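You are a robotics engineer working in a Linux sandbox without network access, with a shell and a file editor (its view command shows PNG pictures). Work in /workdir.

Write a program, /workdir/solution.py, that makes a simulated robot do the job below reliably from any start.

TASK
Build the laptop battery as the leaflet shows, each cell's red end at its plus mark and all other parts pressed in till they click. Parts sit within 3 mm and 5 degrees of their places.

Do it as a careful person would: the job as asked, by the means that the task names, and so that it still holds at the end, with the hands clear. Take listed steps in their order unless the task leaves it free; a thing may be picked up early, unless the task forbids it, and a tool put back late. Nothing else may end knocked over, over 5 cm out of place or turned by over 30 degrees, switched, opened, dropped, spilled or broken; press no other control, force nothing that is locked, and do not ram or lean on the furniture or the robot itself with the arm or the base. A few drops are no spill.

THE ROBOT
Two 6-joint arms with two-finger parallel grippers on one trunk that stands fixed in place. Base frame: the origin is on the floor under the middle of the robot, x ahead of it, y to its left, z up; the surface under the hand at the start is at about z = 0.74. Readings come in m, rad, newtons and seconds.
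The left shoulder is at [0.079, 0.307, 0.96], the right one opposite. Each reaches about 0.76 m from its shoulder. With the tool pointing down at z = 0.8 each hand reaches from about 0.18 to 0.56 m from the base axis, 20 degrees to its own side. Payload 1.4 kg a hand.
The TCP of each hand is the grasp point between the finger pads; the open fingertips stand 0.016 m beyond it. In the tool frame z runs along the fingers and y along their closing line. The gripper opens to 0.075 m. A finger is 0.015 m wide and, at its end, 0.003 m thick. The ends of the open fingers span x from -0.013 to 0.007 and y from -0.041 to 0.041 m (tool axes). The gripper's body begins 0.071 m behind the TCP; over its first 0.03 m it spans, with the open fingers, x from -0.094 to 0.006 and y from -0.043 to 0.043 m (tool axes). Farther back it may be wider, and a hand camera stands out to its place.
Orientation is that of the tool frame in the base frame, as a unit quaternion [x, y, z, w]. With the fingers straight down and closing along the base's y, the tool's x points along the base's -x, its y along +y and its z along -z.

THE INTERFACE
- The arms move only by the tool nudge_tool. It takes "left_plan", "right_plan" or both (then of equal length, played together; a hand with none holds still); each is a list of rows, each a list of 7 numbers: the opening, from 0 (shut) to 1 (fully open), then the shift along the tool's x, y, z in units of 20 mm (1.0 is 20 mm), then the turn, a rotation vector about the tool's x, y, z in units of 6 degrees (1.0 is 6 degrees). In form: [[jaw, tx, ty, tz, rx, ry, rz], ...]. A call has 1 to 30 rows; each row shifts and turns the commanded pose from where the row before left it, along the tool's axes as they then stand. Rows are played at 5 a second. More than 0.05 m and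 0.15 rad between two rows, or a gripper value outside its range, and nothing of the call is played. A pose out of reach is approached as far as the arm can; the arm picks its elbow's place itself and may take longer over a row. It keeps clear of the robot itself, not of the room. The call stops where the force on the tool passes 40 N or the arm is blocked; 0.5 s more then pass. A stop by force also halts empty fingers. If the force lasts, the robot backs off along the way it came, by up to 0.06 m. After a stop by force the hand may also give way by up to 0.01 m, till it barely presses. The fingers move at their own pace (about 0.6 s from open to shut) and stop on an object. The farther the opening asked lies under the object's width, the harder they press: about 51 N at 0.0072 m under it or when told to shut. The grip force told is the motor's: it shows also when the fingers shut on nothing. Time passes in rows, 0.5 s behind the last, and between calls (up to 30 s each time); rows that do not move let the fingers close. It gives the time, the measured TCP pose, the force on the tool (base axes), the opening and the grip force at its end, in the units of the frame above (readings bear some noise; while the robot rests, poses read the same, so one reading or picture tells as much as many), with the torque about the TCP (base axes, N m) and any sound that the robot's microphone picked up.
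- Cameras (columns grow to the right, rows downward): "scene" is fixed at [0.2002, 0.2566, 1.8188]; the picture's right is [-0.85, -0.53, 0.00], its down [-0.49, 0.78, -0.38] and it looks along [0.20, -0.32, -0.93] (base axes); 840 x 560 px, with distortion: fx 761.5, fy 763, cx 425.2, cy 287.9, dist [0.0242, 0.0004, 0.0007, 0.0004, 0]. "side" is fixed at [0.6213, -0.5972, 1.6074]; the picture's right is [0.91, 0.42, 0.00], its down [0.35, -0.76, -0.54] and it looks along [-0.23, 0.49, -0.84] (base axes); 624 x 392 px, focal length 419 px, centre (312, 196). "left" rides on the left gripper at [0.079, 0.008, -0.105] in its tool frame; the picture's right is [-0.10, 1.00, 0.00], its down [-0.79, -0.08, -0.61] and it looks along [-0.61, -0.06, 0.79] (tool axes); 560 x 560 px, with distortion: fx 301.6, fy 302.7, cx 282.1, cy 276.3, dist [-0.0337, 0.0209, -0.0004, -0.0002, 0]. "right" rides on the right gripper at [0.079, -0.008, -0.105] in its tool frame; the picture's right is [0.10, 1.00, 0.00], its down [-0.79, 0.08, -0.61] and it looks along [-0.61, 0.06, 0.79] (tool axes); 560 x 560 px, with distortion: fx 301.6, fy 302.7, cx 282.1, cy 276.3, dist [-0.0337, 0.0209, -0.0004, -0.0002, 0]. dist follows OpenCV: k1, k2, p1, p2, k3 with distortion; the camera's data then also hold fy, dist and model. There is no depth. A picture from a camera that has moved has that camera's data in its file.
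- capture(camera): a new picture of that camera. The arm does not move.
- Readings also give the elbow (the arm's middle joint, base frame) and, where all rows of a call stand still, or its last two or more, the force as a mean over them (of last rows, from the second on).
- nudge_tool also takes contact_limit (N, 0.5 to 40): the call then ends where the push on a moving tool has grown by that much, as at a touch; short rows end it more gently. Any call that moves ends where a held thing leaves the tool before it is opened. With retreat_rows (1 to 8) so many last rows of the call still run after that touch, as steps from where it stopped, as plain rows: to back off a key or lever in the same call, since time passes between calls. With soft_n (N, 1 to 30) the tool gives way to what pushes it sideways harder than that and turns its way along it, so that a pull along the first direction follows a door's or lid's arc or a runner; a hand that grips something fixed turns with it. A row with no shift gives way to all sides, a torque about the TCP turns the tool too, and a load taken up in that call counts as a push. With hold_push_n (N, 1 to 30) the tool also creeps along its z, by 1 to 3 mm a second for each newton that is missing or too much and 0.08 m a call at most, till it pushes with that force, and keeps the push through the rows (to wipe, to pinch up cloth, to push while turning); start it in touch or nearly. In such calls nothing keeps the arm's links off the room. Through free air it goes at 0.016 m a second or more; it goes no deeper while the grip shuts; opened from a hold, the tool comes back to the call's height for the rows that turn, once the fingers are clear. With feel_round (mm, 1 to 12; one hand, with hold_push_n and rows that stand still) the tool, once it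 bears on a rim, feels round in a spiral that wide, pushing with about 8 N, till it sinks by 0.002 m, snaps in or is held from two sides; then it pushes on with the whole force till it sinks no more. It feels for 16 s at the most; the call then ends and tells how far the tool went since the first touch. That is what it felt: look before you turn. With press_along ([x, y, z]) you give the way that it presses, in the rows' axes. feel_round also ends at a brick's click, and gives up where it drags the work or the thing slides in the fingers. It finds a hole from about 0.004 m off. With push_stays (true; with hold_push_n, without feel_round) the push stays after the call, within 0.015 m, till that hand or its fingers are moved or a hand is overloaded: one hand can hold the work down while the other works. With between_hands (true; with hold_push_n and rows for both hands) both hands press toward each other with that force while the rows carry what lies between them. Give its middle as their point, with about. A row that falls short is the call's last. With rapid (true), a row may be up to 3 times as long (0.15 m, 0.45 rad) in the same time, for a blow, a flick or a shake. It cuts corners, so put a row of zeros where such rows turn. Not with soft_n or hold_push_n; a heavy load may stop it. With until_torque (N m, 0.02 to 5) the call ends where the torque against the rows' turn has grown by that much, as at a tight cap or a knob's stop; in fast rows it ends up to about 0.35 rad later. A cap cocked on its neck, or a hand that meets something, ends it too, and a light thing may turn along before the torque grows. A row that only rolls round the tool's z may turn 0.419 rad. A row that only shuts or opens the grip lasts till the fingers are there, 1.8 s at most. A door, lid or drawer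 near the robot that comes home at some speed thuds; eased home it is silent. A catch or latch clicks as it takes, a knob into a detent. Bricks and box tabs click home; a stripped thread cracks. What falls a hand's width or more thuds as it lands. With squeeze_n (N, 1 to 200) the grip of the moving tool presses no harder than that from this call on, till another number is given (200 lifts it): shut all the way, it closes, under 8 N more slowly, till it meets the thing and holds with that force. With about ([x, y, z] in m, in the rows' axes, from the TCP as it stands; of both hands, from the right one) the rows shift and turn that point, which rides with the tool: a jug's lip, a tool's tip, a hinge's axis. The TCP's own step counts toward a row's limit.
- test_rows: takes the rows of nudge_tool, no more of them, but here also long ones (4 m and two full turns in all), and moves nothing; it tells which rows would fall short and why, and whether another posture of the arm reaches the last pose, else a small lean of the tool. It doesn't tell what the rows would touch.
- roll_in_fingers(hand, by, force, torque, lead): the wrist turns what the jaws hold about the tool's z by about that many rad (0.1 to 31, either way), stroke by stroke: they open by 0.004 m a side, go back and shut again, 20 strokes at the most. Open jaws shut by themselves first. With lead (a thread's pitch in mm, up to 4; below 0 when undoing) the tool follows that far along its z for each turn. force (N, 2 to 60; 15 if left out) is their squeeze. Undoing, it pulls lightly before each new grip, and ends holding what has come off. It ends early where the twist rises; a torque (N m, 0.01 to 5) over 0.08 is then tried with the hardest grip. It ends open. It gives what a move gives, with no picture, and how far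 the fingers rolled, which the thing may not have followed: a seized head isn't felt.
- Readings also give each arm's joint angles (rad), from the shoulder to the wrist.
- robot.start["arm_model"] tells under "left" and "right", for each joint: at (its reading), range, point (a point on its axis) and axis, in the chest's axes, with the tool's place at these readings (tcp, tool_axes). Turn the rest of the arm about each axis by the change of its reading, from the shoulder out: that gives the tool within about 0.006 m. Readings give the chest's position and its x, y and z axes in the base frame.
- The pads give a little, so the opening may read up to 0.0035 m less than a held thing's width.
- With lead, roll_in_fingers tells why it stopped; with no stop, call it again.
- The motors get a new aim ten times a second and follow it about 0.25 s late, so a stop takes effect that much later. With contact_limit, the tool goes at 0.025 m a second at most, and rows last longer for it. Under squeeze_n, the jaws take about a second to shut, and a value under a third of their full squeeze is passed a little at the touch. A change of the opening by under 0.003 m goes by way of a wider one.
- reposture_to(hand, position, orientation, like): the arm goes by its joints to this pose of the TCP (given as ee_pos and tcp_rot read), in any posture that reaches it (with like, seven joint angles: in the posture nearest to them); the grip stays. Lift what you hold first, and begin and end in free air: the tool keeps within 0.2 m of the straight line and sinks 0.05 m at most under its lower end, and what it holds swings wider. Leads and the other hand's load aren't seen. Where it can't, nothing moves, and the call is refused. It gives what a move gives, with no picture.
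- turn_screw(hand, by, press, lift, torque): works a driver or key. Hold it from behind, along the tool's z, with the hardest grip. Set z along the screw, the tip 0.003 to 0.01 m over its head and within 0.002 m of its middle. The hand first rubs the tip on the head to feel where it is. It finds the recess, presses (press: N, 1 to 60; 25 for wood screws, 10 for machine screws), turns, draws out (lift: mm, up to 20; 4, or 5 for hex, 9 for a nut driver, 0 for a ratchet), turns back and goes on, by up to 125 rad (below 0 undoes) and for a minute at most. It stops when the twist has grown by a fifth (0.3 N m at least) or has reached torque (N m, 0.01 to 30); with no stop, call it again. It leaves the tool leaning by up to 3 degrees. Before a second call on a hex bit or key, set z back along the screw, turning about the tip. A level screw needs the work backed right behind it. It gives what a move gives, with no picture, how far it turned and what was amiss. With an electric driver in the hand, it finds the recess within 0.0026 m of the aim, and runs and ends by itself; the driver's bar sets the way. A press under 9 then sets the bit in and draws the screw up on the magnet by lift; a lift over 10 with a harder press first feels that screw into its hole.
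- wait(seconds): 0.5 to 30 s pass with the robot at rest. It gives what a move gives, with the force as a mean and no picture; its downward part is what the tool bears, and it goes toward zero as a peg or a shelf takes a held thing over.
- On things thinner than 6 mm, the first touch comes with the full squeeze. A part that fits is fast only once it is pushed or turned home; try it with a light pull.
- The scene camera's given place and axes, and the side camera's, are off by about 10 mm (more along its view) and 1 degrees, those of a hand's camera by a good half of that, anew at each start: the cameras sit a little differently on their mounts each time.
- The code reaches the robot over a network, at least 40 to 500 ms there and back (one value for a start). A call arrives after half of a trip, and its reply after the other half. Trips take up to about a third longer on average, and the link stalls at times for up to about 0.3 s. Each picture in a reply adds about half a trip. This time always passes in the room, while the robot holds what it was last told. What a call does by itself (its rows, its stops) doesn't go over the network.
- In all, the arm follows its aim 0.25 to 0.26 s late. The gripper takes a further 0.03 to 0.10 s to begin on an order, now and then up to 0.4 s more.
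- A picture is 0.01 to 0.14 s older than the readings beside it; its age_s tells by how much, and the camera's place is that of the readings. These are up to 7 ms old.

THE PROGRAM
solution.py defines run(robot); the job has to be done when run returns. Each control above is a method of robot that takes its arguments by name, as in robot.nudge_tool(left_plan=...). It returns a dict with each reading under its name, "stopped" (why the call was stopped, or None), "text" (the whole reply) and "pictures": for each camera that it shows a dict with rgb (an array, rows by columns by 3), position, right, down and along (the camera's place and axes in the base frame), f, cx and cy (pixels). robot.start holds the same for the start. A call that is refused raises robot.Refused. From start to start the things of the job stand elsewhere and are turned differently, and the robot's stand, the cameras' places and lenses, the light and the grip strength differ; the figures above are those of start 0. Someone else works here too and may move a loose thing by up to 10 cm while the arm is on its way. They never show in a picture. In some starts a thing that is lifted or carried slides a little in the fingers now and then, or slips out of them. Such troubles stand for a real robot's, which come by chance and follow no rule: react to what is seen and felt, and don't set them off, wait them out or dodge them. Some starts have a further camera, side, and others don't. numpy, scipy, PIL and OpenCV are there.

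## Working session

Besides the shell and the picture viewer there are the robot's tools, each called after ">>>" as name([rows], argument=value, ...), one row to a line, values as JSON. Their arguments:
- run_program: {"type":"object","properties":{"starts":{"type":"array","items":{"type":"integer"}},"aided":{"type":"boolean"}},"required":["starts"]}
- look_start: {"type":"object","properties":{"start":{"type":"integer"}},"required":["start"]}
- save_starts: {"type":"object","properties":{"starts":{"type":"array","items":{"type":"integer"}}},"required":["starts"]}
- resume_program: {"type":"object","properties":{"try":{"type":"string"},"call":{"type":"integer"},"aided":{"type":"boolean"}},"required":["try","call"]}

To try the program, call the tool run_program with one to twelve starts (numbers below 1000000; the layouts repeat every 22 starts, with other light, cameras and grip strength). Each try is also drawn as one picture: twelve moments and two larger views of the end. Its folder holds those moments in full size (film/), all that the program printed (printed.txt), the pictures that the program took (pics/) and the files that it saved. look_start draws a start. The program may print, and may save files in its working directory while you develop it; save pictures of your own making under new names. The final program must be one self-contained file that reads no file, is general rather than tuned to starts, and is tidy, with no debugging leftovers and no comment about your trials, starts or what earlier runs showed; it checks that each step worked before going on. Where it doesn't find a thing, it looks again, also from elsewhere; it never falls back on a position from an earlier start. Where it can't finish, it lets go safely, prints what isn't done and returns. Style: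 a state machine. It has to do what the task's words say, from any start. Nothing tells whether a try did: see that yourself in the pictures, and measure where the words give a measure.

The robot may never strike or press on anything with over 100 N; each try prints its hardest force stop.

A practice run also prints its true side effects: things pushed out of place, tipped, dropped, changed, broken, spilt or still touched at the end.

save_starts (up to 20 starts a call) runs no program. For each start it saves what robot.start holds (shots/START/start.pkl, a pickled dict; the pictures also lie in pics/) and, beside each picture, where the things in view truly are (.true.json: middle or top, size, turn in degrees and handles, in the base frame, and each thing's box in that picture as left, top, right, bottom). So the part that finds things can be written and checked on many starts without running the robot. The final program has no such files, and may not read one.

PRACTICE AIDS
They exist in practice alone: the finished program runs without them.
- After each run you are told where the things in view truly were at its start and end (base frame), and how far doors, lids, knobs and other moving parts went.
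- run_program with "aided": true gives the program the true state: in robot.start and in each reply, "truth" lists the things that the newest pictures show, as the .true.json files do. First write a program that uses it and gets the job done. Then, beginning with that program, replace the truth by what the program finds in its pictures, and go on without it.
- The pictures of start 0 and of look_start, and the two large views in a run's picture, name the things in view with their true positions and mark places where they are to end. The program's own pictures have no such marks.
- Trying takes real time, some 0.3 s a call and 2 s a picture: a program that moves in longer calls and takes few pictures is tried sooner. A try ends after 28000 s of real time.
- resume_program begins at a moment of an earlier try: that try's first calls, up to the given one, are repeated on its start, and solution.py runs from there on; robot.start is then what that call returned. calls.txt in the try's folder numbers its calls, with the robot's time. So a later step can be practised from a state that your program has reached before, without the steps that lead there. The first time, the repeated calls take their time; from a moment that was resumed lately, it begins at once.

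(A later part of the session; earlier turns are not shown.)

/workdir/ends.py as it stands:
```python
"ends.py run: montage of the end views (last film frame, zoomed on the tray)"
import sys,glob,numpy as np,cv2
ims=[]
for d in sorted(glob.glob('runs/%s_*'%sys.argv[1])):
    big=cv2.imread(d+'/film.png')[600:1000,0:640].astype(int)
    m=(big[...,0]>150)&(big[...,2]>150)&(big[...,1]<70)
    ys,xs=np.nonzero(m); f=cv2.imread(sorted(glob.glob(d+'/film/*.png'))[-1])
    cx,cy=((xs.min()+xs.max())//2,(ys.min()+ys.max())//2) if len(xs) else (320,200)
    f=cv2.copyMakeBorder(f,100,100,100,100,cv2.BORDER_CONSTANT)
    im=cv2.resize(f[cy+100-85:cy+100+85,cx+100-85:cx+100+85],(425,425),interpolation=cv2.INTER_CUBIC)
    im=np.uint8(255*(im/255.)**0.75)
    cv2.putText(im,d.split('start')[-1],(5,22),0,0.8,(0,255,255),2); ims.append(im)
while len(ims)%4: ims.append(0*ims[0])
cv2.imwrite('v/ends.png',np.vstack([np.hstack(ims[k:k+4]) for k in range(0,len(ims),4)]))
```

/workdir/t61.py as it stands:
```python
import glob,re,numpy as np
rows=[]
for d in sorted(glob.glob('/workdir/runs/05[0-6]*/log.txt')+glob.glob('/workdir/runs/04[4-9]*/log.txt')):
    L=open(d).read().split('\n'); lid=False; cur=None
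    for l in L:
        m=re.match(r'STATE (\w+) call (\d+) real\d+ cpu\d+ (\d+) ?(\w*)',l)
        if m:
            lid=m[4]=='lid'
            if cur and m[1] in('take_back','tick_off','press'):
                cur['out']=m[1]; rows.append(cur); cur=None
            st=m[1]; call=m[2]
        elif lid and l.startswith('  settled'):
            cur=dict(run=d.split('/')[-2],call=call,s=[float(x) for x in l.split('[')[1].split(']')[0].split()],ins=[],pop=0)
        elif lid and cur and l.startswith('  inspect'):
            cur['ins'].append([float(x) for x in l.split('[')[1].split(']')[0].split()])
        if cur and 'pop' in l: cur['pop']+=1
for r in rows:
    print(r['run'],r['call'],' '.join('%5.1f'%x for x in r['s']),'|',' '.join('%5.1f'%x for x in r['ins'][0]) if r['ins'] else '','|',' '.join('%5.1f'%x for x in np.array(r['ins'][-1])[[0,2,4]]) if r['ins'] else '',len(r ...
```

>>> run_program(starts=[131,132,133,134,135,136,137,138,139,140,141,142], aided=true)

```text
start 131: the program ran to its end; ended at 1373 s after 908 calls; force stops 0; side effects: none; picture: runs/059_start131/film.png
truly, at the start (base frame, m): green cell middle [0.311, 0.165, 0.749], turned 84.0 degrees; green cell middle [0.276, 0.344, 0.749], turned -100.0 degrees; green cell middle [0.344, 0.263, 0.754], turned -107.0 degrees; green cell middle [0.426, 0.275, 0.753], turned -90.0 degrees; green cell middle [0.468, 0.275, 0.753], turned -90.0 degrees; green cell middle [0.602, 0.344, 0.749], turned -37.0 degrees; orange contact plate middle [0.58, 0.137, 0.749], turned 40.0 degrees; orange contact plate middle [0.603, 0.046, 0.749], turned 164.0 degrees; orange contact plate middle [0.468, -0.194, 0.749], turned -155.0 degrees; orange contact plate middle [0.478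, -0.109, 0.749], turned 176.0 degrees; green protection board middle [0.327, 0.023, 0.748], turned -97.0 degrees; white connector block middle [0.271, -0.034, 0.749], turned -22.0 degrees; blue charge gauge middle [0.58, -0.217, 0.748], turned 137.0 degrees; yellow heat sensor middle [0.58, 0.243, 0.748], turned 82.0 degrees; black battery lid middle [0.513, 0.107, 0.749], turned -93.0 degrees; red locking tab middle [0.338, -0.138, 0.748], turned -36.0 degrees
truly, at the end (base frame, m): green cell middle [0.417, -0.022, 0.758], turned -90.0 degrees; green cell middle [0.394, -0.022, 0.758], turned -90.0 degrees; green cell middle [0.416, 0.05, 0.758], turned -90.0 degrees; green cell middle [0.416, 0.121, 0.758], turned -90.0 degrees; green cell middle [0.394, 0.121, 0.758], turned -90.0 degrees; orange contact plate middle [0.405, 0.085, 0.758], turned -90.0 degrees; orange contact plate middle [0.405, 0.157, 0.758], turned 90.0 degrees; orange contact plate middle [0.405, 0.014, 0.758], turned 90.0 degrees; orange contact plate middle [0.406, -0.058, 0.758], turned 90.0 degrees; green protection board middle [0.432, 0.113, 0.757], turned -90.0 degrees; white connector block middle [0.432, 0.043, 0.758], turned -90.0 degrees; blue charge gauge middle [0.432, -0.003, 0.758], turned -90.0 degrees; yellow heat sensor middle [0.432, -0.041, 0.758], turned -90.0 degrees; black battery lid middle [0.411, 0.049, 0.765], turned -90.0 degrees; red locking tab middle [0.411, -0.076, 0.757], turned 90.0 degrees; grey rubber foot middle [0.405, -0.043, 0.776], turned 89.0 degrees
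A part has popped loose and is pressed in again.
The battery is built.
fitted 19 calls 908 real 1359

start 132: the program ran to its end; ended at 1612 s after 957 calls; force stops 0; side effects: none; picture: runs/059_start132/film.png
truly, at the start (base frame, m): green cell middle [0.304, 0.064, 0.749], turned 171.0 degrees; green cell middle [0.314, -0.044, 0.749], turned -85.0 degrees; green cell middle [0.434, 0.125, 0.753], turned -90.0 degrees; green cell middle [0.476, 0.125, 0.753], turned -90.0 degrees; green cell middle [0.518, 0.125, 0.753], turned -90.0 degrees; green cell middle [0.683, 0.191, 0.749], turned 89.0 degrees; orange contact plate middle [0.373, -0.202, 0.749], turned 42.0 degrees; orange contact plate middle [0.392, -0.037, 0.749], turned 162.0 degrees; orange contact plate middle [0.542, -0.192, 0.749], turned 68.0 degrees; orange contact plate middle [0.317, -0.175, 0.749], turned 106.0 degrees; green protection board middle [0.506, -0.289, 0.748], turned 63.0 degrees; white connector block middle [0.528, -0.008, 0.749], turned -97.0 degrees; blue charge gauge middle [0.392, -0.277, 0.748], turned -4.0 degrees; yellow heat sensor middle [0.507, 0.188, 0.748], turned -55.0 degrees; black battery lid middle [0.594, -0.05, 0.749], turned -87.0 degrees; red locking tab middle [0.287, -0.219, 0.748], turned 129.0 degrees
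truly, at the end (base frame, m): green cell middle [0.466, -0.171, 0.758], turned -90.0 degrees; green cell middle [0.443, -0.171, 0.758], turned -90.0 degrees; green cell middle [0.466, -0.029, 0.758], turned -90.0 degrees; green cell middle [0.443, -0.028, 0.758], turned -90.0 degrees; orange contact plate middle [0.455, -0.065, 0.758], turned 89.0 degrees; orange contact plate middle [0.455, 0.007, 0.758], turned 89.0 degrees; orange contact plate middle [0.455, -0.136, 0.758], turned 89.0 degrees; green protection board middle [0.482, -0.037, 0.757], turned 90.0 degrees; white connector block middle [0.481, -0.107, 0.758], turned -91.0 degrees; blue charge gauge middle [0.481, -0.153, 0.758], turned 89.0 degrees; black battery lid middle [0.46, -0.1, 0.765], turned -90.0 degrees; red locking tab middle [0.459, -0.226, 0.757], turned 90.0 degrees; grey rubber foot middle [0.454, -0.008, 0.776], turned 90.0 degrees; red locking tab middle [0.46, 0.025, 0.757], turned -91.0 degrees; grey rubber foot middle [0.453, -0.192, 0.776], turned -89.0 degrees; white jar cap middle [0.313, -0.438, 0.747], turned 180.0 degrees
The cell is not home and is taken out again.
The battery is built.
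fitted 19 calls 957 real 1536

start 133: the program ran to its end; ended at 1190 s after 746 calls; force stops 0; side effects: none; picture: runs/059_start133/film.png
truly, at the start (base frame, m): green cell middle [0.25, 0.07, 0.749], turned -178.0 degrees; green cell middle [0.268, 0.245, 0.749], turned -125.0 degrees; green cell middle [0.331, 0.218, 0.752], turned -84.0 degrees; green cell middle [0.376, 0.175, 0.753], turned -90.0 degrees; green cell middle [0.418, 0.175, 0.753], turned -90.0 degrees; green cell middle [0.531, 0.207, 0.749], turned -29.0 degrees; orange contact plate middle [0.536, -0.22, 0.749], turned 80.0 degrees; orange contact plate middle [0.336, -0.25, 0.749], turned 94.0 degrees; orange contact plate middle [0.284, -0.215, 0.749], turned 114.0 degrees; orange contact plate middle [0.417, -0.335, 0.749], turned -51.0 degrees; green protection board middle [0.202, -0.145, 0.748], turned 53.0 degrees; white connector block middle [0.357, -0.295, 0.749], turned -8.0 degrees; blue charge gauge middle [0.276, 0.032, 0.748], turned 155.0 degrees; yellow heat sensor middle [0.293, -0.172, 0.748], turned -6.0 degrees; black battery lid middle [0.519, -0.016, 0.749], turned -84.0 degrees; red locking tab middle [0.283, -0.277, 0.748], turned -39.0 degrees
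truly, at the end (base frame, m): green cell middle [0.367, -0.122, 0.758], turned -90.0 degrees; green cell middle [0.345, 0.021, 0.758], turned -90.0 degrees; green cell middle [0.366, -0.051, 0.758], turned -90.0 degrees; green cell middle [0.345, -0.122, 0.758], turned -90.0 degrees; green cell middle [0.344, -0.051, 0.758], turned -90.0 degrees; green cell middle [0.366, 0.02, 0.758], turned -90.0 degrees; orange contact plate middle [0.355, 0.057, 0.758], turned 91.0 degrees; orange contact plate middle [0.355, -0.086, 0.758], turned 90.0 degrees; orange contact plate middle [0.355, -0.158, 0.758], turned 90.0 degrees; orange contact plate middle [0.355, -0.015, 0.758], turned -90.0 degrees; white connector block middle [0.382, -0.057, 0.758], turned 90.0 degrees; blue charge gauge middle [0.382, -0.103, 0.758], turned -90.0 degrees; yellow heat sensor middle [0.382, -0.141, 0.758], turned 90.0 degrees; black battery lid middle [0.361, -0.051, 0.765], turned -90.0 degrees; red locking tab middle [0.36, -0.176, 0.757], turned -90.0 degrees; grey rubber foot middle [0.355, 0.041, 0.776], turned 90.0 degrees
The battery is built.
fitted 19 calls 746 real 1214

start 134: the program ran to its end; ended at 1460 s after 965 calls; force stops 0; side effects: none; picture: runs/059_start134/film.png
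truly, at the start (base frame, m): green cell middle [0.251, 0.184, 0.749], turned -176.0 degrees; green cell middle [0.298, 0.257, 0.753], turned -75.0 degrees; green cell middle [0.364, 0.33, 0.749], turned 180.0 degrees; green cell middle [0.428, 0.185, 0.753], turned 119.0 degrees; green cell middle [0.544, 0.179, 0.749], turned 174.0 degrees; green cell middle [0.613, 0.24, 0.749], turned 138.0 degrees; orange contact plate middle [0.539, -0.177, 0.753], turned -76.0 degrees; orange contact plate middle [0.416, -0.23, 0.749], turned 74.0 degrees; orange contact plate middle [0.31, -0.042, 0.749], turned -10.0 degrees; orange contact plate middle [0.338, -0.144, 0.749], turned 159.0 degrees; green protection board middle [0.3, 0.106, 0.748], turned -47.0 degrees; white connector block middle [0.257, -0.063, 0.749], turned 170.0 degrees; blue charge gauge middle [0.242, 0.081, 0.748], turned 101.0 degrees; yellow heat sensor middle [0.382, 0.157, 0.748], turned 158.0 degrees; black battery lid middle [0.57, 0.021, 0.749], turned -89.0 degrees; red locking tab middle [0.261, -0.117, 0.748], turned 97.0 degrees
truly, at the end (base frame, m): green cell middle [0.416, 0.072, 0.758], turned -90.0 degrees; green cell middle [0.393, -0.072, 0.758], turned -90.0 degrees; green cell middle [0.394, 0.072, 0.758], turned -90.0 degrees; green cell middle [0.416, -0.072, 0.758], turned -90.0 degrees; green cell middle [0.416, -0.001, 0.758], turned -90.0 degrees; green cell middle [0.394, 0.0, 0.758], turned -90.0 degrees; orange contact plate middle [0.405, 0.107, 0.758], turned -91.0 degrees; orange contact plate middle [0.405, 0.036, 0.758], turned 90.0 degrees; orange contact plate middle [0.404, -0.107, 0.758], turned -89.0 degrees; orange contact plate middle [0.404,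 -0.036, 0.758], turned 90.0 degrees; green protection board middle [0.431, 0.064, 0.757], turned -90.0 degrees; white connector block middle [0.431, -0.006, 0.758], turned 90.0 degrees; blue charge gauge middle [0.431, -0.052, 0.758], turned 90.0 degrees; yellow heat sensor middle [0.431, -0.09, 0.758], turned 90.0 degrees; black battery lid middle [0.41, 0.0, 0.765], turned -90.0 degrees; red locking tab middle [0.41, 0.125, 0.757], turned 90.0 degrees
A part has popped loose and is pressed in again.
A part has popped loose and is pressed in again.
The lid is not home and is taken out again.
A part has popped loose and is pressed in again.
The battery is built.
fitted 19 calls 965 real 1469

start 135: the program ran to its end; ended at 1318 s after 825 calls; force stops 0; side effects: none; picture: runs/059_start135/film.png
truly, at the start (base frame, m): green cell middle [0.245, 0.287, 0.749], turned 41.0 degrees; green cell middle [0.32, 0.327, 0.751], turned 88.0 degrees; green cell middle [0.384, 0.275, 0.753], turned -90.0 degrees; green cell middle [0.426, 0.275, 0.753], turned -90.0 degrees; green cell middle [0.468, 0.275, 0.753], turned -90.0 degrees; green cell middle [0.579, 0.242, 0.749], turned 26.0 degrees; orange contact plate middle [0.461, 0.011, 0.749], turned 159.0 degrees; orange contact plate middle [0.345, 0.029, 0.749], turned 161.0 degrees; orange contact plate middle [0.614, 0.145, 0.749], turned 138.0 degrees; orange contact plate middle [0.426, -0.139, 0.749], turned -21.0 degrees; green protection board middle [0.367, -0.209, 0.748], turned 10.0 degrees; white connector block middle [0.31, -0.016, 0.749], turned 101.0 degrees; blue charge gauge middle [0.257, -0.23, 0.748], turned 24.0 degrees; yellow heat sensor middle [0.325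, 0.168, 0.748], turned 85.0 degrees; black battery lid middle [0.53, 0.071, 0.749], turned -86.0 degrees; red locking tab middle [0.25, -0.05, 0.748], turned -7.0 degrees
truly, at the end (base frame, m): green cell middle [0.393, 0.122, 0.758], turned -90.0 degrees; green cell middle [0.415, 0.123, 0.758], turned -90.0 degrees; green cell middle [0.416, -0.02, 0.758], turned -90.0 degrees; green cell middle [0.416, 0.05, 0.758], turned -90.0 degrees; green cell middle [0.394, -0.021, 0.758], turned -90.0 degrees; green cell middle [0.394, 0.05, 0.758], turned -90.0 degrees; orange contact plate middle [0.405, 0.086, 0.758], turned -90.0 degrees; orange contact plate middle [0.405, 0.015, 0.758], turned -90.0 degrees; orange contact plate middle [0.405, 0.158, 0.758], turned -90.0 degrees; orange contact plate middle [0.406, -0.057, 0.758], turned -90.0 degrees; green protection board middle [0.432, 0.114, 0.757], turned 90.0 degrees; white connector block middle [0.432, 0.044, 0.758], turned 90.0 degrees; blue charge gauge middle [0.432, -0.002, 0.758], turned 90.0 degrees; yellow heat sensor middle [0.432, -0.04, 0.758], turned 90.0 degrees; black battery lid middle [0.41, 0.051, 0.765], turned -90.0 degrees; red locking tab middle [0.411, -0.075, 0.757], turned -90.0 degrees
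A part has popped loose and is pressed in again.
The battery is built.
fitted 19 calls 825 real 1297

start 136: the program ran to its end; ended at 1667 s after 925 calls; force stops 0; side effects: none; picture: runs/059_start136/film.png
truly, at the start (base frame, m): green cell middle [0.293, 0.191, 0.749], turned 108.0 degrees; green cell middle [0.298, 0.079, 0.749], turned 76.0 degrees; green cell middle [0.434, 0.15, 0.753], turned -90.0 degrees; green cell middle [0.469, 0.133, 0.753], turned 90.0 degrees; green cell middle [0.518, 0.175, 0.753], turned -90.0 degrees; green cell middle [0.668, 0.162, 0.749], turned 47.0 degrees; orange contact plate middle [0.312, -0.085, 0.749], turned 68.0 degrees; orange contact plate middle [0.3, -0.214, 0.749], turned 70.0 degrees; orange contact plate middle [0.488, -0.322, 0.749], turned -128.0 degrees; orange contact plate middle [0.41, -0.258, 0.749], turned -97.0 degrees; green protection board middle [0.39, -0.011, 0.748], turned -99.0 degrees; white connector block middle [0.35, 0.082, 0.749], turned 112.0 degrees; blue charge gauge middle [0.356, 0.029, 0.748], turned 61.0 degrees; yellow heat sensor middle [0.368, -0.163, 0.748], turned -6.0 degrees; black battery lid middle [0.601, -0.013, 0.749], turned -88.0 degrees; red locking tab middle [0.289, -0.046, 0.748], turned 88.0 degrees
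truly, at the end (base frame, m): green cell middle [0.467, 0.022, 0.758], turned -90.0 degrees; green cell middle [0.467, -0.121, 0.758], turned -90.0 degrees; green cell middle [0.445, -0.122, 0.758], turned -90.0 degrees; green cell middle [0.444, -0.05, 0.758], turned -90.0 degrees; green cell middle [0.467, -0.051, 0.758], turned -90.0 degrees; green cell middle [0.444, 0.021, 0.758], turned -90.0 degrees; orange contact plate middle [0.456, -0.157, 0.758], turned 90.0 degrees; orange contact plate middle [0.455, 0.057, 0.758], turned -91.0 degrees; orange contact plate middle [0.455, -0.086, 0.758], turned -90.0 degrees; green protection board middle [0.482, 0.014, 0.757], turned -90.0 degrees; white connector block middle [0.482, -0.056, 0.758], turned 90.0 degrees; blue charge gauge middle [0.482, -0.102, 0.758], turned 90.0 degrees; black battery lid middle [0.46, -0.05, 0.765], turned -90.0 degrees; red locking tab middle [0.461, -0.176, 0.757], turned -90.0 degrees; grey rubber foot middle [0.454, 0.042, 0.776], turned -89.0 degrees; red locking tab middle [0.46, 0.075, 0.757], turned 90.0 degrees
A part has popped loose and is pressed in again.
The battery is built.
fitted 19 calls 925 real 1539

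start 137: the program ran to its end; ended at 1646 s after 1057 calls; force stops 0; side effects: none; picture: runs/059_start137/film.png
truly, at the start (base frame, m): green cell middle [0.374, 0.241, 0.749], turned 39.0 degrees; green cell middle [0.442, 0.175, 0.753], turned -90.0 degrees; green cell middle [0.484, 0.175, 0.753], turned -90.0 degrees; green cell middle [0.526, 0.175, 0.753], turned -90.0 degrees; green cell middle [0.592, 0.144, 0.753], turned -123.0 degrees; green cell middle [0.695, 0.224, 0.749], turned 2.0 degrees; orange contact plate middle [0.551, -0.25, 0.749], turned -176.0 degrees; orange contact plate middle [0.559, -0.303, 0.749], turned -101.0 degrees; orange contact plate middle [0.36, -0.265, 0.749], turned 178.0 degrees; orange contact plate middle [0.695, -0.187, 0.749], turned 179.0 degrees; green protection board middle [0.472, -0.3, 0.748], turned 60.0 degrees; white connector block middle [0.416, -0.014, 0.749], turned 71.0 degrees; blue charge gauge middle [0.715, -0.287, 0.748], turned -21.0 degrees; yellow heat sensor middle [0.325, -0.141, 0.748], turned 105.0 degrees; black battery lid middle [0.63, -0.015, 0.749], turned -90.0 degrees; red locking tab middle [0.572, -0.103, 0.748], turned 152.0 degrees
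truly, at the end (base frame, m): green cell middle [0.493, -0.121, 0.758], turned -90.0 degrees; green cell middle [0.515, -0.121, 0.758], turned -90.0 degrees; green cell middle [0.516, -0.05, 0.758], turned -90.0 degrees; green cell middle [0.493, -0.051, 0.758], turned -90.0 degrees; green cell middle [0.516, 0.021, 0.758], turned -90.0 degrees; green cell middle [0.494, 0.021, 0.758], turned -90.0 degrees; orange contact plate middle [0.505, -0.015, 0.758], turned -90.0 degrees; orange contact plate middle [0.505, -0.086, 0.758], turned -90.0 degrees; orange contact plate middle [0.504, -0.158, 0.758], turned -90.0 degrees; orange contact plate middle [0.505, 0.057, 0.758], turned -90.0 degrees; green protection board middle [0.532, 0.014, 0.757], turned 90.0 degrees; white connector block middle [0.531, -0.056, 0.758], turned -90.0 degrees; blue charge gauge middle [0.531, -0.102, 0.758], turned 90.0 degrees; yellow heat sensor middle [0.531, -0.14, 0.758], turned -90.0 degrees; black battery lid middle [0.51, -0.05, 0.765], turned -90.0 degrees; red locking tab middle [0.51, 0.075, 0.757], turned 90.0 degrees
The charge gauge has slipped out of the fingers.
The battery is built.
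fitted 19 calls 1057 real 1573

start 138: the program ran to its end; ended at 1349 s after 825 calls; force stops 0; side effects: none; picture: runs/059_start138/film.png
truly, at the start (base frame, m): green cell middle [0.241, 0.244, 0.749], turned -143.0 degrees; green cell middle [0.289, 0.158, 0.749], turned -112.0 degrees; green cell middle [0.384, 0.275, 0.753], turned -90.0 degrees; green cell middle [0.426, 0.275, 0.753], turned -90.0 degrees; green cell middle [0.468, 0.275, 0.753], turned -90.0 degrees; green cell middle [0.51, 0.275, 0.753], turned -90.0 degrees; orange contact plate middle [0.287, -0.212, 0.749], turned 173.0 degrees; orange contact plate middle [0.335, -0.179, 0.749], turned -73.0 degrees; orange contact plate middle [0.624, -0.155, 0.749], turned 152.0 degrees; orange contact plate middle [0.464, -0.238, 0.749], turned -114.0 degrees; green protection board middle [0.313, -0.002, 0.748], turned -89.0 degrees; white connector block middle [0.492, -0.054, 0.749], turned -30.0 degrees; blue charge gauge middle [0.349, -0.124, 0.748], turned -35.0 degrees; yellow heat sensor middle [0.305, 0.062, 0.748], turned 23.0 degrees; black battery lid middle [0.568, 0.107, 0.749], turned -71.0 degrees; red locking tab middle [0.394, -0.158, 0.748], turned 75.0 degrees
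truly, at the end (base frame, m): green cell middle [0.394, 0.122, 0.758], turned -90.0 degrees; green cell middle [0.416, -0.021, 0.758], turned -90.0 degrees; green cell middle [0.394, -0.022, 0.758], turned -90.0 degrees; green cell middle [0.417, 0.121, 0.758], turned -90.0 degrees; green cell middle [0.417, 0.049, 0.758], turned -90.0 degrees; green cell middle [0.394, 0.05, 0.758], turned -90.0 degrees; orange contact plate middle [0.405, 0.014, 0.758], turned 90.0 degrees; orange contact plate middle [0.405, -0.058, 0.758], turned -90.0 degrees; orange contact plate middle [0.406, 0.157, 0.758], turned 90.0 degrees; green protection board middle [0.432, 0.114, 0.757], turned -90.0 degrees; white connector block middle [0.432, 0.044, 0.758], turned -90.0 degrees; blue charge gauge middle [0.432, -0.002, 0.758], turned -90.0 degrees; yellow heat sensor middle [0.432, -0.04, 0.758], turned 89.0 degrees; black battery lid middle [0.411, 0.049, 0.765], turned -90.0 degrees; red locking tab middle [0.41, -0.076, 0.757], turned 90.0 degrees; grey rubber foot middle [0.405, 0.141, 0.776], turned 90.0 degrees
The battery is built.
fitted 19 calls 825 real 1322

start 139: the program ran to its end; ended at 2455 s after 1376 calls; force stops 0; side effects: none; picture: runs/059_start139/film.png
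truly, at the start (base frame, m): green cell middle [0.354, 0.132, 0.751], turned -153.0 degrees; green cell middle [0.435, 0.196, 0.749], turned 144.0 degrees; green cell middle [0.484, 0.125, 0.753], turned -90.0 degrees; green cell middle [0.526, 0.125, 0.753], turned -90.0 degrees; green cell middle [0.517, 0.191, 0.749], turned 177.0 degrees; green cell middle [0.568, 0.13, 0.753], turned -90.0 degrees; orange contact plate middle [0.352, -0.346, 0.749], turned 133.0 degrees; orange contact plate middle [0.385, -0.158, 0.749], turned 18.0 degrees; orange contact plate middle [0.448, -0.017, 0.749], turned 151.0 degrees; orange contact plate middle [0.765, -0.336, 0.749], turned 15.0 degrees; green protection board middle [0.344, -0.022, 0.748], turned 88.0 degrees; white connector block middle [0.441, -0.278, 0.749], turned -127.0 degrees; blue charge gauge middle [0.341, -0.277, 0.748], turned 85.0 degrees; yellow heat sensor middle [0.377, 0.073, 0.748], turned 51.0 degrees; black battery lid middle [0.63, -0.065, 0.749], turned -90.0 degrees; red locking tab middle [0.505, -0.306, 0.748], turned 38.0 degrees
truly, at the end (base frame, m): green cell middle [0.515, -0.172, 0.758], turned -90.0 degrees; green cell middle [0.493, -0.102, 0.758], turned -90.0 degrees; green cell middle [0.493, -0.172, 0.758], turned -90.0 degrees; green cell middle [0.516, -0.101, 0.758], turned -90.0 degrees; green cell middle [0.493, -0.03, 0.758], turned -90.0 degrees; green cell middle [0.515, -0.03, 0.758], turned -90.0 degrees; orange contact plate middle [0.504, -0.208, 0.758], turned 90.0 degrees; orange contact plate middle [0.504, -0.137, 0.758], turned -90.0 degrees; orange contact plate middle [0.504, -0.065, 0.758], turned 90.0 degrees; green protection board middle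 [0.531, -0.037, 0.757], turned -90.0 degrees; white connector block middle [0.531, -0.107, 0.758], turned 90.0 degrees; blue charge gauge middle [0.531, -0.153, 0.758], turned -90.0 degrees; yellow heat sensor middle [0.531, -0.191, 0.758], turned 89.0 degrees; black battery lid middle [0.51, -0.1, 0.765], turned -90.0 degrees; red locking tab middle [0.509, 0.025, 0.757], turned 90.0 degrees; grey rubber foot middle [0.504, -0.008, 0.776], turned -90.0 degrees
The contact plate had fallen over.
The contact plate is not home and is taken out again.
The contact plate had fallen over.
The protection board had fallen over.
The charge gauge had fallen over.
The charge gauge had fallen over.
The battery is built.
fitted 19 calls 1376 real 2085

start 140: the program ran to its end; ended at 1309 s after 812 calls; force stops 0; side effects: none; picture: runs/059_start140/film.png
truly, at the start (base frame, m): green cell middle [0.267, 0.207, 0.752], turned -6.0 degrees; green cell middle [0.342, 0.225, 0.753], turned -90.0 degrees; green cell middle [0.384, 0.225, 0.753], turned -90.0 degrees; green cell middle [0.426, 0.225, 0.753], turned -90.0 degrees; green cell middle [0.468, 0.225, 0.753], turned -90.0 degrees; green cell middle [0.633, 0.284, 0.749], turned -11.0 degrees; orange contact plate middle [0.561, 0.201, 0.749], turned 42.0 degrees; orange contact plate middle [0.423, -0.216, 0.749], turned -160.0 degrees; orange contact plate middle [0.59, -0.071, 0.749], turned 15.0 degrees; orange contact plate middle [0.341, -0.058, 0.749], turned 11.0 degrees; green protection board middle [0.279, -0.12, 0.748], turned 22.0 degrees; white connector block middle [0.338, -0.257, 0.749], turned 120.0 degrees; blue charge gauge middle [0.603, -0.308, 0.748], turned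 -2.0 degrees; yellow heat sensor middle [0.595, 0.131, 0.748], turned 116.0 degrees; black battery lid middle [0.53, 0.035, 0.749], turned -90.0 degrees; red locking tab middle [0.466, 0.022, 0.748], turned -160.0 degrees
truly, at the end (base frame, m): green cell middle [0.415, 0.071, 0.758], turned -90.0 degrees; green cell middle [0.416, -0.001, 0.758], turned -90.0 degrees; green cell middle [0.394, -0.073, 0.758], turned -90.0 degrees; green cell middle [0.393, -0.001, 0.758], turned -90.0 degrees; green cell middle [0.416, -0.072, 0.758], turned -90.0 degrees; green cell middle [0.393, 0.071, 0.758], turned -90.0 degrees; orange contact plate middle [0.405, 0.035, 0.758], turned 90.0 degrees; orange contact plate middle [0.405, -0.036, 0.758], turned 90.0 degrees; white connector block middle [0.431, -0.007, 0.758], turned 90.0 degrees; blue charge gauge middle [0.432, -0.053, 0.758], turned 90.0 degrees; yellow heat sensor middle [0.432, -0.091, 0.758], turned 90.0 degrees; black battery lid middle [0.41, 0.0, 0.765], turned -90.0 degrees; red locking tab middle [0.409, 0.125, 0.757], turned 90.0 degrees; grey rubber foot middle [0.404, 0.092, 0.776], turned 90.0 degrees; red locking tab middle [0.41, -0.126, 0.757], turned -90.0 degrees; grey rubber foot middle [0.404, -0.092, 0.776], turned 90.0 degrees
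A part has popped loose and is pressed in again.
The battery is built.
fitted 19 calls 812 real 1283

start 141: the program ran to its end; ended at 1645 s after 939 calls; force stops 0; side effects: none; picture: runs/059_start141/film.png
truly, at the start (base frame, m): green cell middle [0.322, 0.25, 0.749], turned -31.0 degrees; green cell middle [0.257, 0.08, 0.749], turned -79.0 degrees; green cell middle [0.363, 0.244, 0.749], turned 90.0 degrees; green cell middle [0.403, 0.185, 0.753], turned 102.0 degrees; green cell middle [0.468, 0.175, 0.753], turned -90.0 degrees; green cell middle [0.584, 0.21, 0.749], turned -30.0 degrees; orange contact plate middle [0.611, -0.21, 0.749], turned -156.0 degrees; orange contact plate middle [0.37, -0.314, 0.749], turned -16.0 degrees; orange contact plate middle [0.262, -0.243, 0.749], turned 138.0 degrees; orange contact plate middle [0.478, -0.011, 0.749], turned -20.0 degrees; green protection board middle [0.407, -0.283, 0.748], turned -97.0 degrees; white connector block middle [0.337, -0.017, 0.749], turned -167.0 degrees; blue charge gauge middle [0.302, -0.126, 0.748], turned 5.0 degrees; yellow heat sensor middle [0.326, -0.065, 0.748], turned 37.0 degrees; black battery lid middle [0.537, -0.006, 0.749], turned -91.0 degrees; red locking tab middle [0.648, -0.337, 0.748], turned 18.0 degrees
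truly, at the end (base frame, m): green cell middle [0.416, 0.02, 0.758], turned -90.0 degrees; green cell middle [0.415, -0.122, 0.758], turned -90.0 degrees; green cell middle [0.393, 0.021, 0.758], turned -90.0 degrees; green cell middle [0.415, -0.05, 0.758], turned -90.0 degrees; green cell middle [0.393, -0.122, 0.758], turned -90.0 degrees; green cell middle [0.393, -0.051, 0.758], turned -90.0 degrees; orange contact plate middle [0.404, 0.056, 0.758], turned -90.0 degrees; orange contact plate middle [0.404, -0.158, 0.758], turned -89.0 degrees; orange contact plate middle [0.404, -0.087, 0.758], turned 90.0 degrees; orange contact plate middle [0.404, -0.015, 0.758], turned -90.0 degrees; green protection board middle [0.431, 0.013, 0.757], turned 90.0 degrees; white connector block middle [0.431, -0.057, 0.758], turned -89.0 degrees; blue charge gauge middle [0.431, -0.103, 0.758], turned 90.0 degrees; black battery lid middle [0.409, -0.051, 0.765], turned -90.0 degrees; red locking tab middle [0.409, 0.075, 0.757], turned 90.0 degrees; grey rubber foot middle [0.403, 0.041, 0.776], turned 90.0 degrees
A part has popped loose and is pressed in again.
A part has popped loose and is pressed in again.
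A part has popped loose and is pressed in again.
The lid is not home and is taken out again.
The battery is built.
fitted 19 calls 939 real 1536

start 142: the program ran to its end; ended at 1638 s after 1039 calls; force stops 0; side effects: none; picture: runs/059_start142/film.png
truly, at the start (base frame, m): green cell middle [0.218, 0.112, 0.749], turned -120.0 degrees; green cell middle [0.283, 0.319, 0.752], turned -107.0 degrees; green cell middle [0.334, 0.275, 0.753], turned -90.0 degrees; green cell middle [0.386, 0.234, 0.752], turned 118.0 degrees; green cell middle [0.521, 0.323, 0.749], turned 15.0 degrees; green cell middle [0.513, 0.251, 0.749], turned 79.0 degrees; orange contact plate middle [0.543, 0.182, 0.749], turned 169.0 degrees; orange contact plate middle [0.234, -0.021, 0.749], turned 119.0 degrees; orange contact plate middle [0.592, -0.181, 0.749], turned -82.0 degrees; orange contact plate middle [0.536, -0.149, 0.749], turned 154.0 degrees; green protection board middle [0.253, -0.091, 0.748], turned 145.0 degrees; white connector block middle [0.211, 0.052, 0.749], turned -158.0 degrees; blue charge gauge middle [0.349, -0.14, 0.748], turned -94.0 degrees; yellow heat sensor middle [0.183, -0.055, 0.748], turned 99.0 degrees; black battery lid middle [0.469, 0.07, 0.749], turned -91.0 degrees; red locking tab middle [0.299, -0.175, 0.748], turned 150.0 degrees
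truly, at the end (base frame, m): green cell middle [0.344, -0.02, 0.758], turned -90.0 degrees; green cell middle [0.365, -0.021, 0.758], turned -90.0 degrees; green cell middle [0.365, 0.05, 0.758], turned -90.0 degrees; green cell middle [0.344, 0.122, 0.758], turned -90.0 degrees; orange contact plate middle [0.355, 0.158, 0.758], turned 89.0 degrees; orange contact plate middle [0.354, -0.057, 0.758], turned 89.0 degrees; orange contact plate middle [0.355, 0.086, 0.758], turned 90.0 degrees; orange contact plate middle [0.355, 0.015, 0.758], turned 90.0 degrees; green protection board middle [0.382, 0.114, 0.757], turned 90.0 degrees; white connector block middle [0.381, 0.044, 0.758], turned 90.0 degrees; blue charge gauge middle [0.381, -0.002, 0.758], turned -90.0 degrees; black battery lid middle [0.36, 0.05, 0.765], turned -90.0 degrees; red locking tab middle [0.36, -0.075, 0.757], turned -90.0 degrees; grey rubber foot middle [0.354, 0.142, 0.776], turned 90.0 degrees; red locking tab middle [0.36, 0.176, 0.757], turned -90.0 degrees; grey rubber foot middle [0.354, -0.042, 0.776], turned 91.0 degrees
A part has popped loose and is pressed in again.
A part has popped loose and is pressed in again.
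A part has popped loose and is pressed in again.
The locking tab is not home and is taken out again.
The battery is built.
fitted 19 calls 1039 real 1594
```

```bash
cd /workdir; python ev.py 059; python ends.py 059; sed -i "s/05\[0-6\]\*/059*/; s/+glob.glob('\/workdir\/runs\/04\[4-9\]\*\/log.txt')//" t61.py; python t61.py
```

```text
059_start131 | 2:plate@155 r7 ins r10 ins r9 ins r9 ins SET_D@234 h2.0/0.7 ins | 3:plate@279 stg48 SET_D@295 | 10:cell@546 POP | 11:cell@590 MEND@590 a t a t SEARC@620
059_start132 | 0:plate@0 r | 2:plate@160 r5 | 3:plate@204 h1.8/1.0 | 4:board@242 r3 | 5:block@286 h-1.1/0.3 | 6:gauge@319 r | 7:senso@353 stg31 SET_D@367 | 8:cell@410 t | 10:cell@468 t TAKE_@528 SET_D@559 ins t | 13:cell@677 stg53 SET_D@695 | 15:tab@776 SEARC@778 | 16:tab@812 stg57 h7.0/0.8 SET_D@825 | 18:pad@908 SEARC@913 moved r
059_start133 | 3:plate@186 r6 ins | 6:gauge@306 r3 | 8:cell@375 t | 10:cell@441 h2.4/0.4 h-0.3/0.3 | 11:cell@464 h-1.1/0.3 | 12:cell@491 h-1.7/0.6 SET_D@507
059_start134 | 3:plate@189 r | 6:gauge@302 h1.9/0.9 r3 ins | 8:cell@387 stg30 SET_D@401 POP | 9:cell@436 MEND@436 a t h-3.3/0.4 SET_D@458 h-0.1/0.3 h-2.1/0.7 POP | 10:cell@493 MEND@493 a t stg33 SET_D@516 | 11:cell@551 stg33 Jolt('stopped in row 4 (left hand): the held thing left RECOV@561 stg40 SET_D@576 | 13:cell@638 stg66 SET_D@652 | 14:lid@688 p p TAKE_@725 POP SET_D@741 MEND@750 a POP a a ins p | 15:tab@814 h2.2/0.9 | 17:pad@884 h-1.8/0.8 POP POP | 18:pad@933 h1.3/0.2 r POP
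059_start135 | 4:board@219 r4 | 5:block@263 h-2.4/0.4 h4.0/0.4 SET_D@280 h-2.5/0.4 h0.0/0.3 r6 | 6:gauge@329 r | 9:cell@427 POP | 10:cell@455 MEND@455 a t a t | 13:cell@552 stg45 h2.5/0.7 SET_D@565 | 16:tab@674 stg45 SET_D@688 | 18:pad@765 stg66 h8.4/0.7 SET_D@778 h2.4/0.3
059_start136 | 5:block@256 r4 ins h0.0/0.2 | 6:gauge@305 h2.2/0.8 r2 | 9:cell@400 h-2.2/0.7 SET_D@416 | 11:cell@478 h6.1/0.4 SET_D@489 POP | 12:cell@525 MEND@525 a t a t t | 13:cell@581 stg56 SEARC@585 stg87 EMPTY stg97 stg108 stg101 moved SEARC@638 stg113 stg122 stg138 h-4.8/0.3 SET_D@691 | 14:lid@726 stg62 SET_D@741 POP p | 16:tab@825 r | 18:pad@885 h1.0/0.2
059_start137 | 2:plate@155 r | 3:plate@194 stg54 h2.3/0.5 SET_D@208 | 4:board@252 stg30 SET_D@265 r4 | 6:gauge@346 stg50 SET_D@359 Jolt('stopped in row 5 (right hand): the held thing lef RECOV@383 SEARC@383 r4 | 7:senso@432 r2 | 8:cell@468 stg30 SET_D@486 | 9:cell@524 h-2.3/0.6 SET_D@543 h2.0/0.5 | 10:cell@578 stg30 SET_D@592 | 12:cell@658 stg41 SET_D@673 | 13:cell@713 stg45 h2.5/0.8 SET_D@731 | 14:lid@771 cost81 h-1.5/0.1 SET_D@789 h-0.7/0.1 h-1.9/0.9 p | 15:tab@841 r3 | 16:tab@876 stg38 Jolt('the fingers do not get round the part') RECOV@887 stg44 SET_D@904 | 17:pad@953 POP | 18:pad@1006 h3.6/0.7 SET_D@1020
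059_start138 | 1:plate@118 r | 2:plate@144 r6 ins r9 ins r8 ins r8 | 3:plate@225 stg50 SET_D@238 r | 4:board@287 r3 | 5:block@328 h2.1/0.4 | 11:cell@532 h-0.2/0.3 h-0.2/0.2 | 17:pad@736 r7 | 18:pad@770 stg30 SET_D@783
059_start139 | 0:plate@0 r6 | 2:plate@158 h2.9/1.0 | 3:plate@198 stg134 EMPTY stg151 cost187 moved SEARC@229 stg68 SET_D@250 TAKE_@328 stg86 EMPTY stg93 Jolt('the fingers do not get round the part') RECOV@355 stg96 SET_D@371 stg81 h-1.8/0.8 SET_D@393 stg68 SET_D@422 ins r | 4:board@462 stg49 moved SET_D@493 | 6:gauge@574 moved EMPTY stg102 moved SET_D@611 stg59 Jolt('the fingers do not get round the part') RECOV@629 stg62 SET_D@646 | 9:cell@764 stg30 SET_D@778 h0.7/0.3 SET_D@809 SET_D@835 ins SET_D@864 ins h-0.4/0.3 | 10:cell@900 stg31 SET_D@913 h0.6/0.2 | 11:cell@956 stg32 SET_D@971 SEARC@984 | 13:cell@1039 stg32 SET_D@1055 | 14:lid@1096 stg96 SET_D@1114 p | 16:tab@1197 stg32 h1.7/0.8 SET_D@1209 | 18:pad@1289 SEARC@1294 h9.2/0.3 SET_D@1332 h-0.2/0.2 r2
059_start140 | 2:plate@159 r8 | 3:plate@204 stg61 h3.2/0.6 SET_D@222 r2 | 7:senso@364 stg104 SET_D@378 | 8:cell@424 h-2.8/0.6 SET_D@443 h-1.9/0.7 | 10:cell@510 POP | 11:cell@533 MEND@533 a t a t | 12:cell@574 h1.3/0.1 h1.5/0.3 | 16:tab@702 r3 | 18:pad@778 h-0.0/0.3
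059_start141 | 1:plate@116 r6 | 2:plate@157 r | 3:plate@186 stg45 h1.7/0.8 SET_D@201 | 5:block@281 h-0.3/0.3 r6 ins r6 | 6:gauge@340 r | 8:cell@414 POP t | 9:cell@454 MEND@454 a t SEARC@467 h-0.2/0.3 POP | 10:cell@502 MEND@502 a t a t POP | 11:cell@553 MEND@553 a t a t | 12:cell@606 h0.3/0.3 | 14:lid@659 POP p p TAKE_@707 h1.8/0.8 SET_D@724 ins p | 16:tab@814 cost49 r6 | 18:pad@909 r
059_start142 | 2:plate@149 r4 ins r10 ins r9 ins r10 ins SET_D@233 ins r6 | 3:plate@283 stg52 h1.7/0.6 SET_D@296 r3 | 5:block@382 r | 7:senso@455 stg107 SET_D@467 | 8:cell@512 POP | 9:cell@541 MEND@541 a t a t | 10:cell@588 h-0.2/0.3 POP | 11:cell@617 MEND@617 a t SET_D@643 POP t | 12:cell@689 MEND@689 a t | 16:tab@828 ins TAKE_@894 SET_D@908 ins | 18:pad@988 stg31 SET_D@999 h-0.0/0.2
059_start131 742   0.4   0.3   9.7   0.2  -0.1  -0.0 |   1.0   1.6   4.3  -7.3  -0.1   0.0 |   0.6   0.8   0.3 2 pres 
059_start132 752   0.1  -0.2  11.0  -0.3   0.1  -0.2 |   0.7  -2.5   4.9   8.2   0.1   1.0 |   1.3   0.9   0.1 2 pres 
059_start133 584   0.3   0.0  10.5   0.3  -0.1  -0.1 |   0.6   1.7   3.4  -7.7   0.1  -0.1 |  -0.0   1.4  -0.1 2 pres 
059_start134 705  -0.0  -0.4  10.7   0.1   0.1  -0.0 |   1.4   3.2   7.5  -8.8   1.6  -0.0 |   2.8   4.1   1.9 3 take 
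059_start134 790  -0.3  -0.4  10.2   0.1   0.2   0.2 |   0.2   2.0   4.6  -7.2   0.0   0.1 |  -0.0   1.1   0.2 2 pres 
059_start135 618  -0.1  -0.1  11.6  -0.1   0.1   0.1 |   0.5   1.5   4.1  -7.6   0.1  -0.2 |   0.1   0.6   0.2 2 pres 
059_start136 768   0.3   0.5  10.6   0.1   0.1   0.0 |   1.2   2.5   4.3  -7.2  -0.2   0.1 |   0.1   0.6  -0.1 2 pres 
059_start137 816  -0.0   0.1  10.8   0.3   0.3   0.0 |   0.3   2.0   4.6  -6.4  -0.2  -0.1 |  -0.1   0.7  -0.2 2 pres 
059_start138 645  -0.4  -0.4  11.0  -0.2   0.2   0.2 |   0.6  -0.3   1.4   0.9   0.0   0.1 |   0.6   1.0   0.0 2 pres 
059_start139 1143  -0.1  -0.3  10.4   0.2  -0.3  -0.0 |   0.5   1.5   4.2  -6.2   0.1  -0.3 |  -0.2   0.5   0.1 2 pres 
059_start140 645  -0.4  -0.1  11.2   0.0   0.0  -0.0 |   0.8   1.4   4.4  -7.2   0.0  -0.1 |  -1.4   1.1   0.5 2 pres 
059_start141 680   0.9   0.4  10.5   0.1   0.2  -0.0 |   1.8   0.1   3.6  -0.0   1.6  -0.4 |   1.4   3.6   1.5 3 take POP
059_start141 751   0.6  -0.1  12.5   0.1  -0.3  -0.1 |   1.8   0.7   4.6  -6.5  -0.0  -0.1 |  -0.1   0.6  -0.1 2 pres 
059_start142 771   0.5  -0.5  11.2  -0.2  -0.1   0.0 |  -0.1   0.2   0.9   0.9   0.2  -0.1 |  -0.4   0.9   0.2 2 pres 
```

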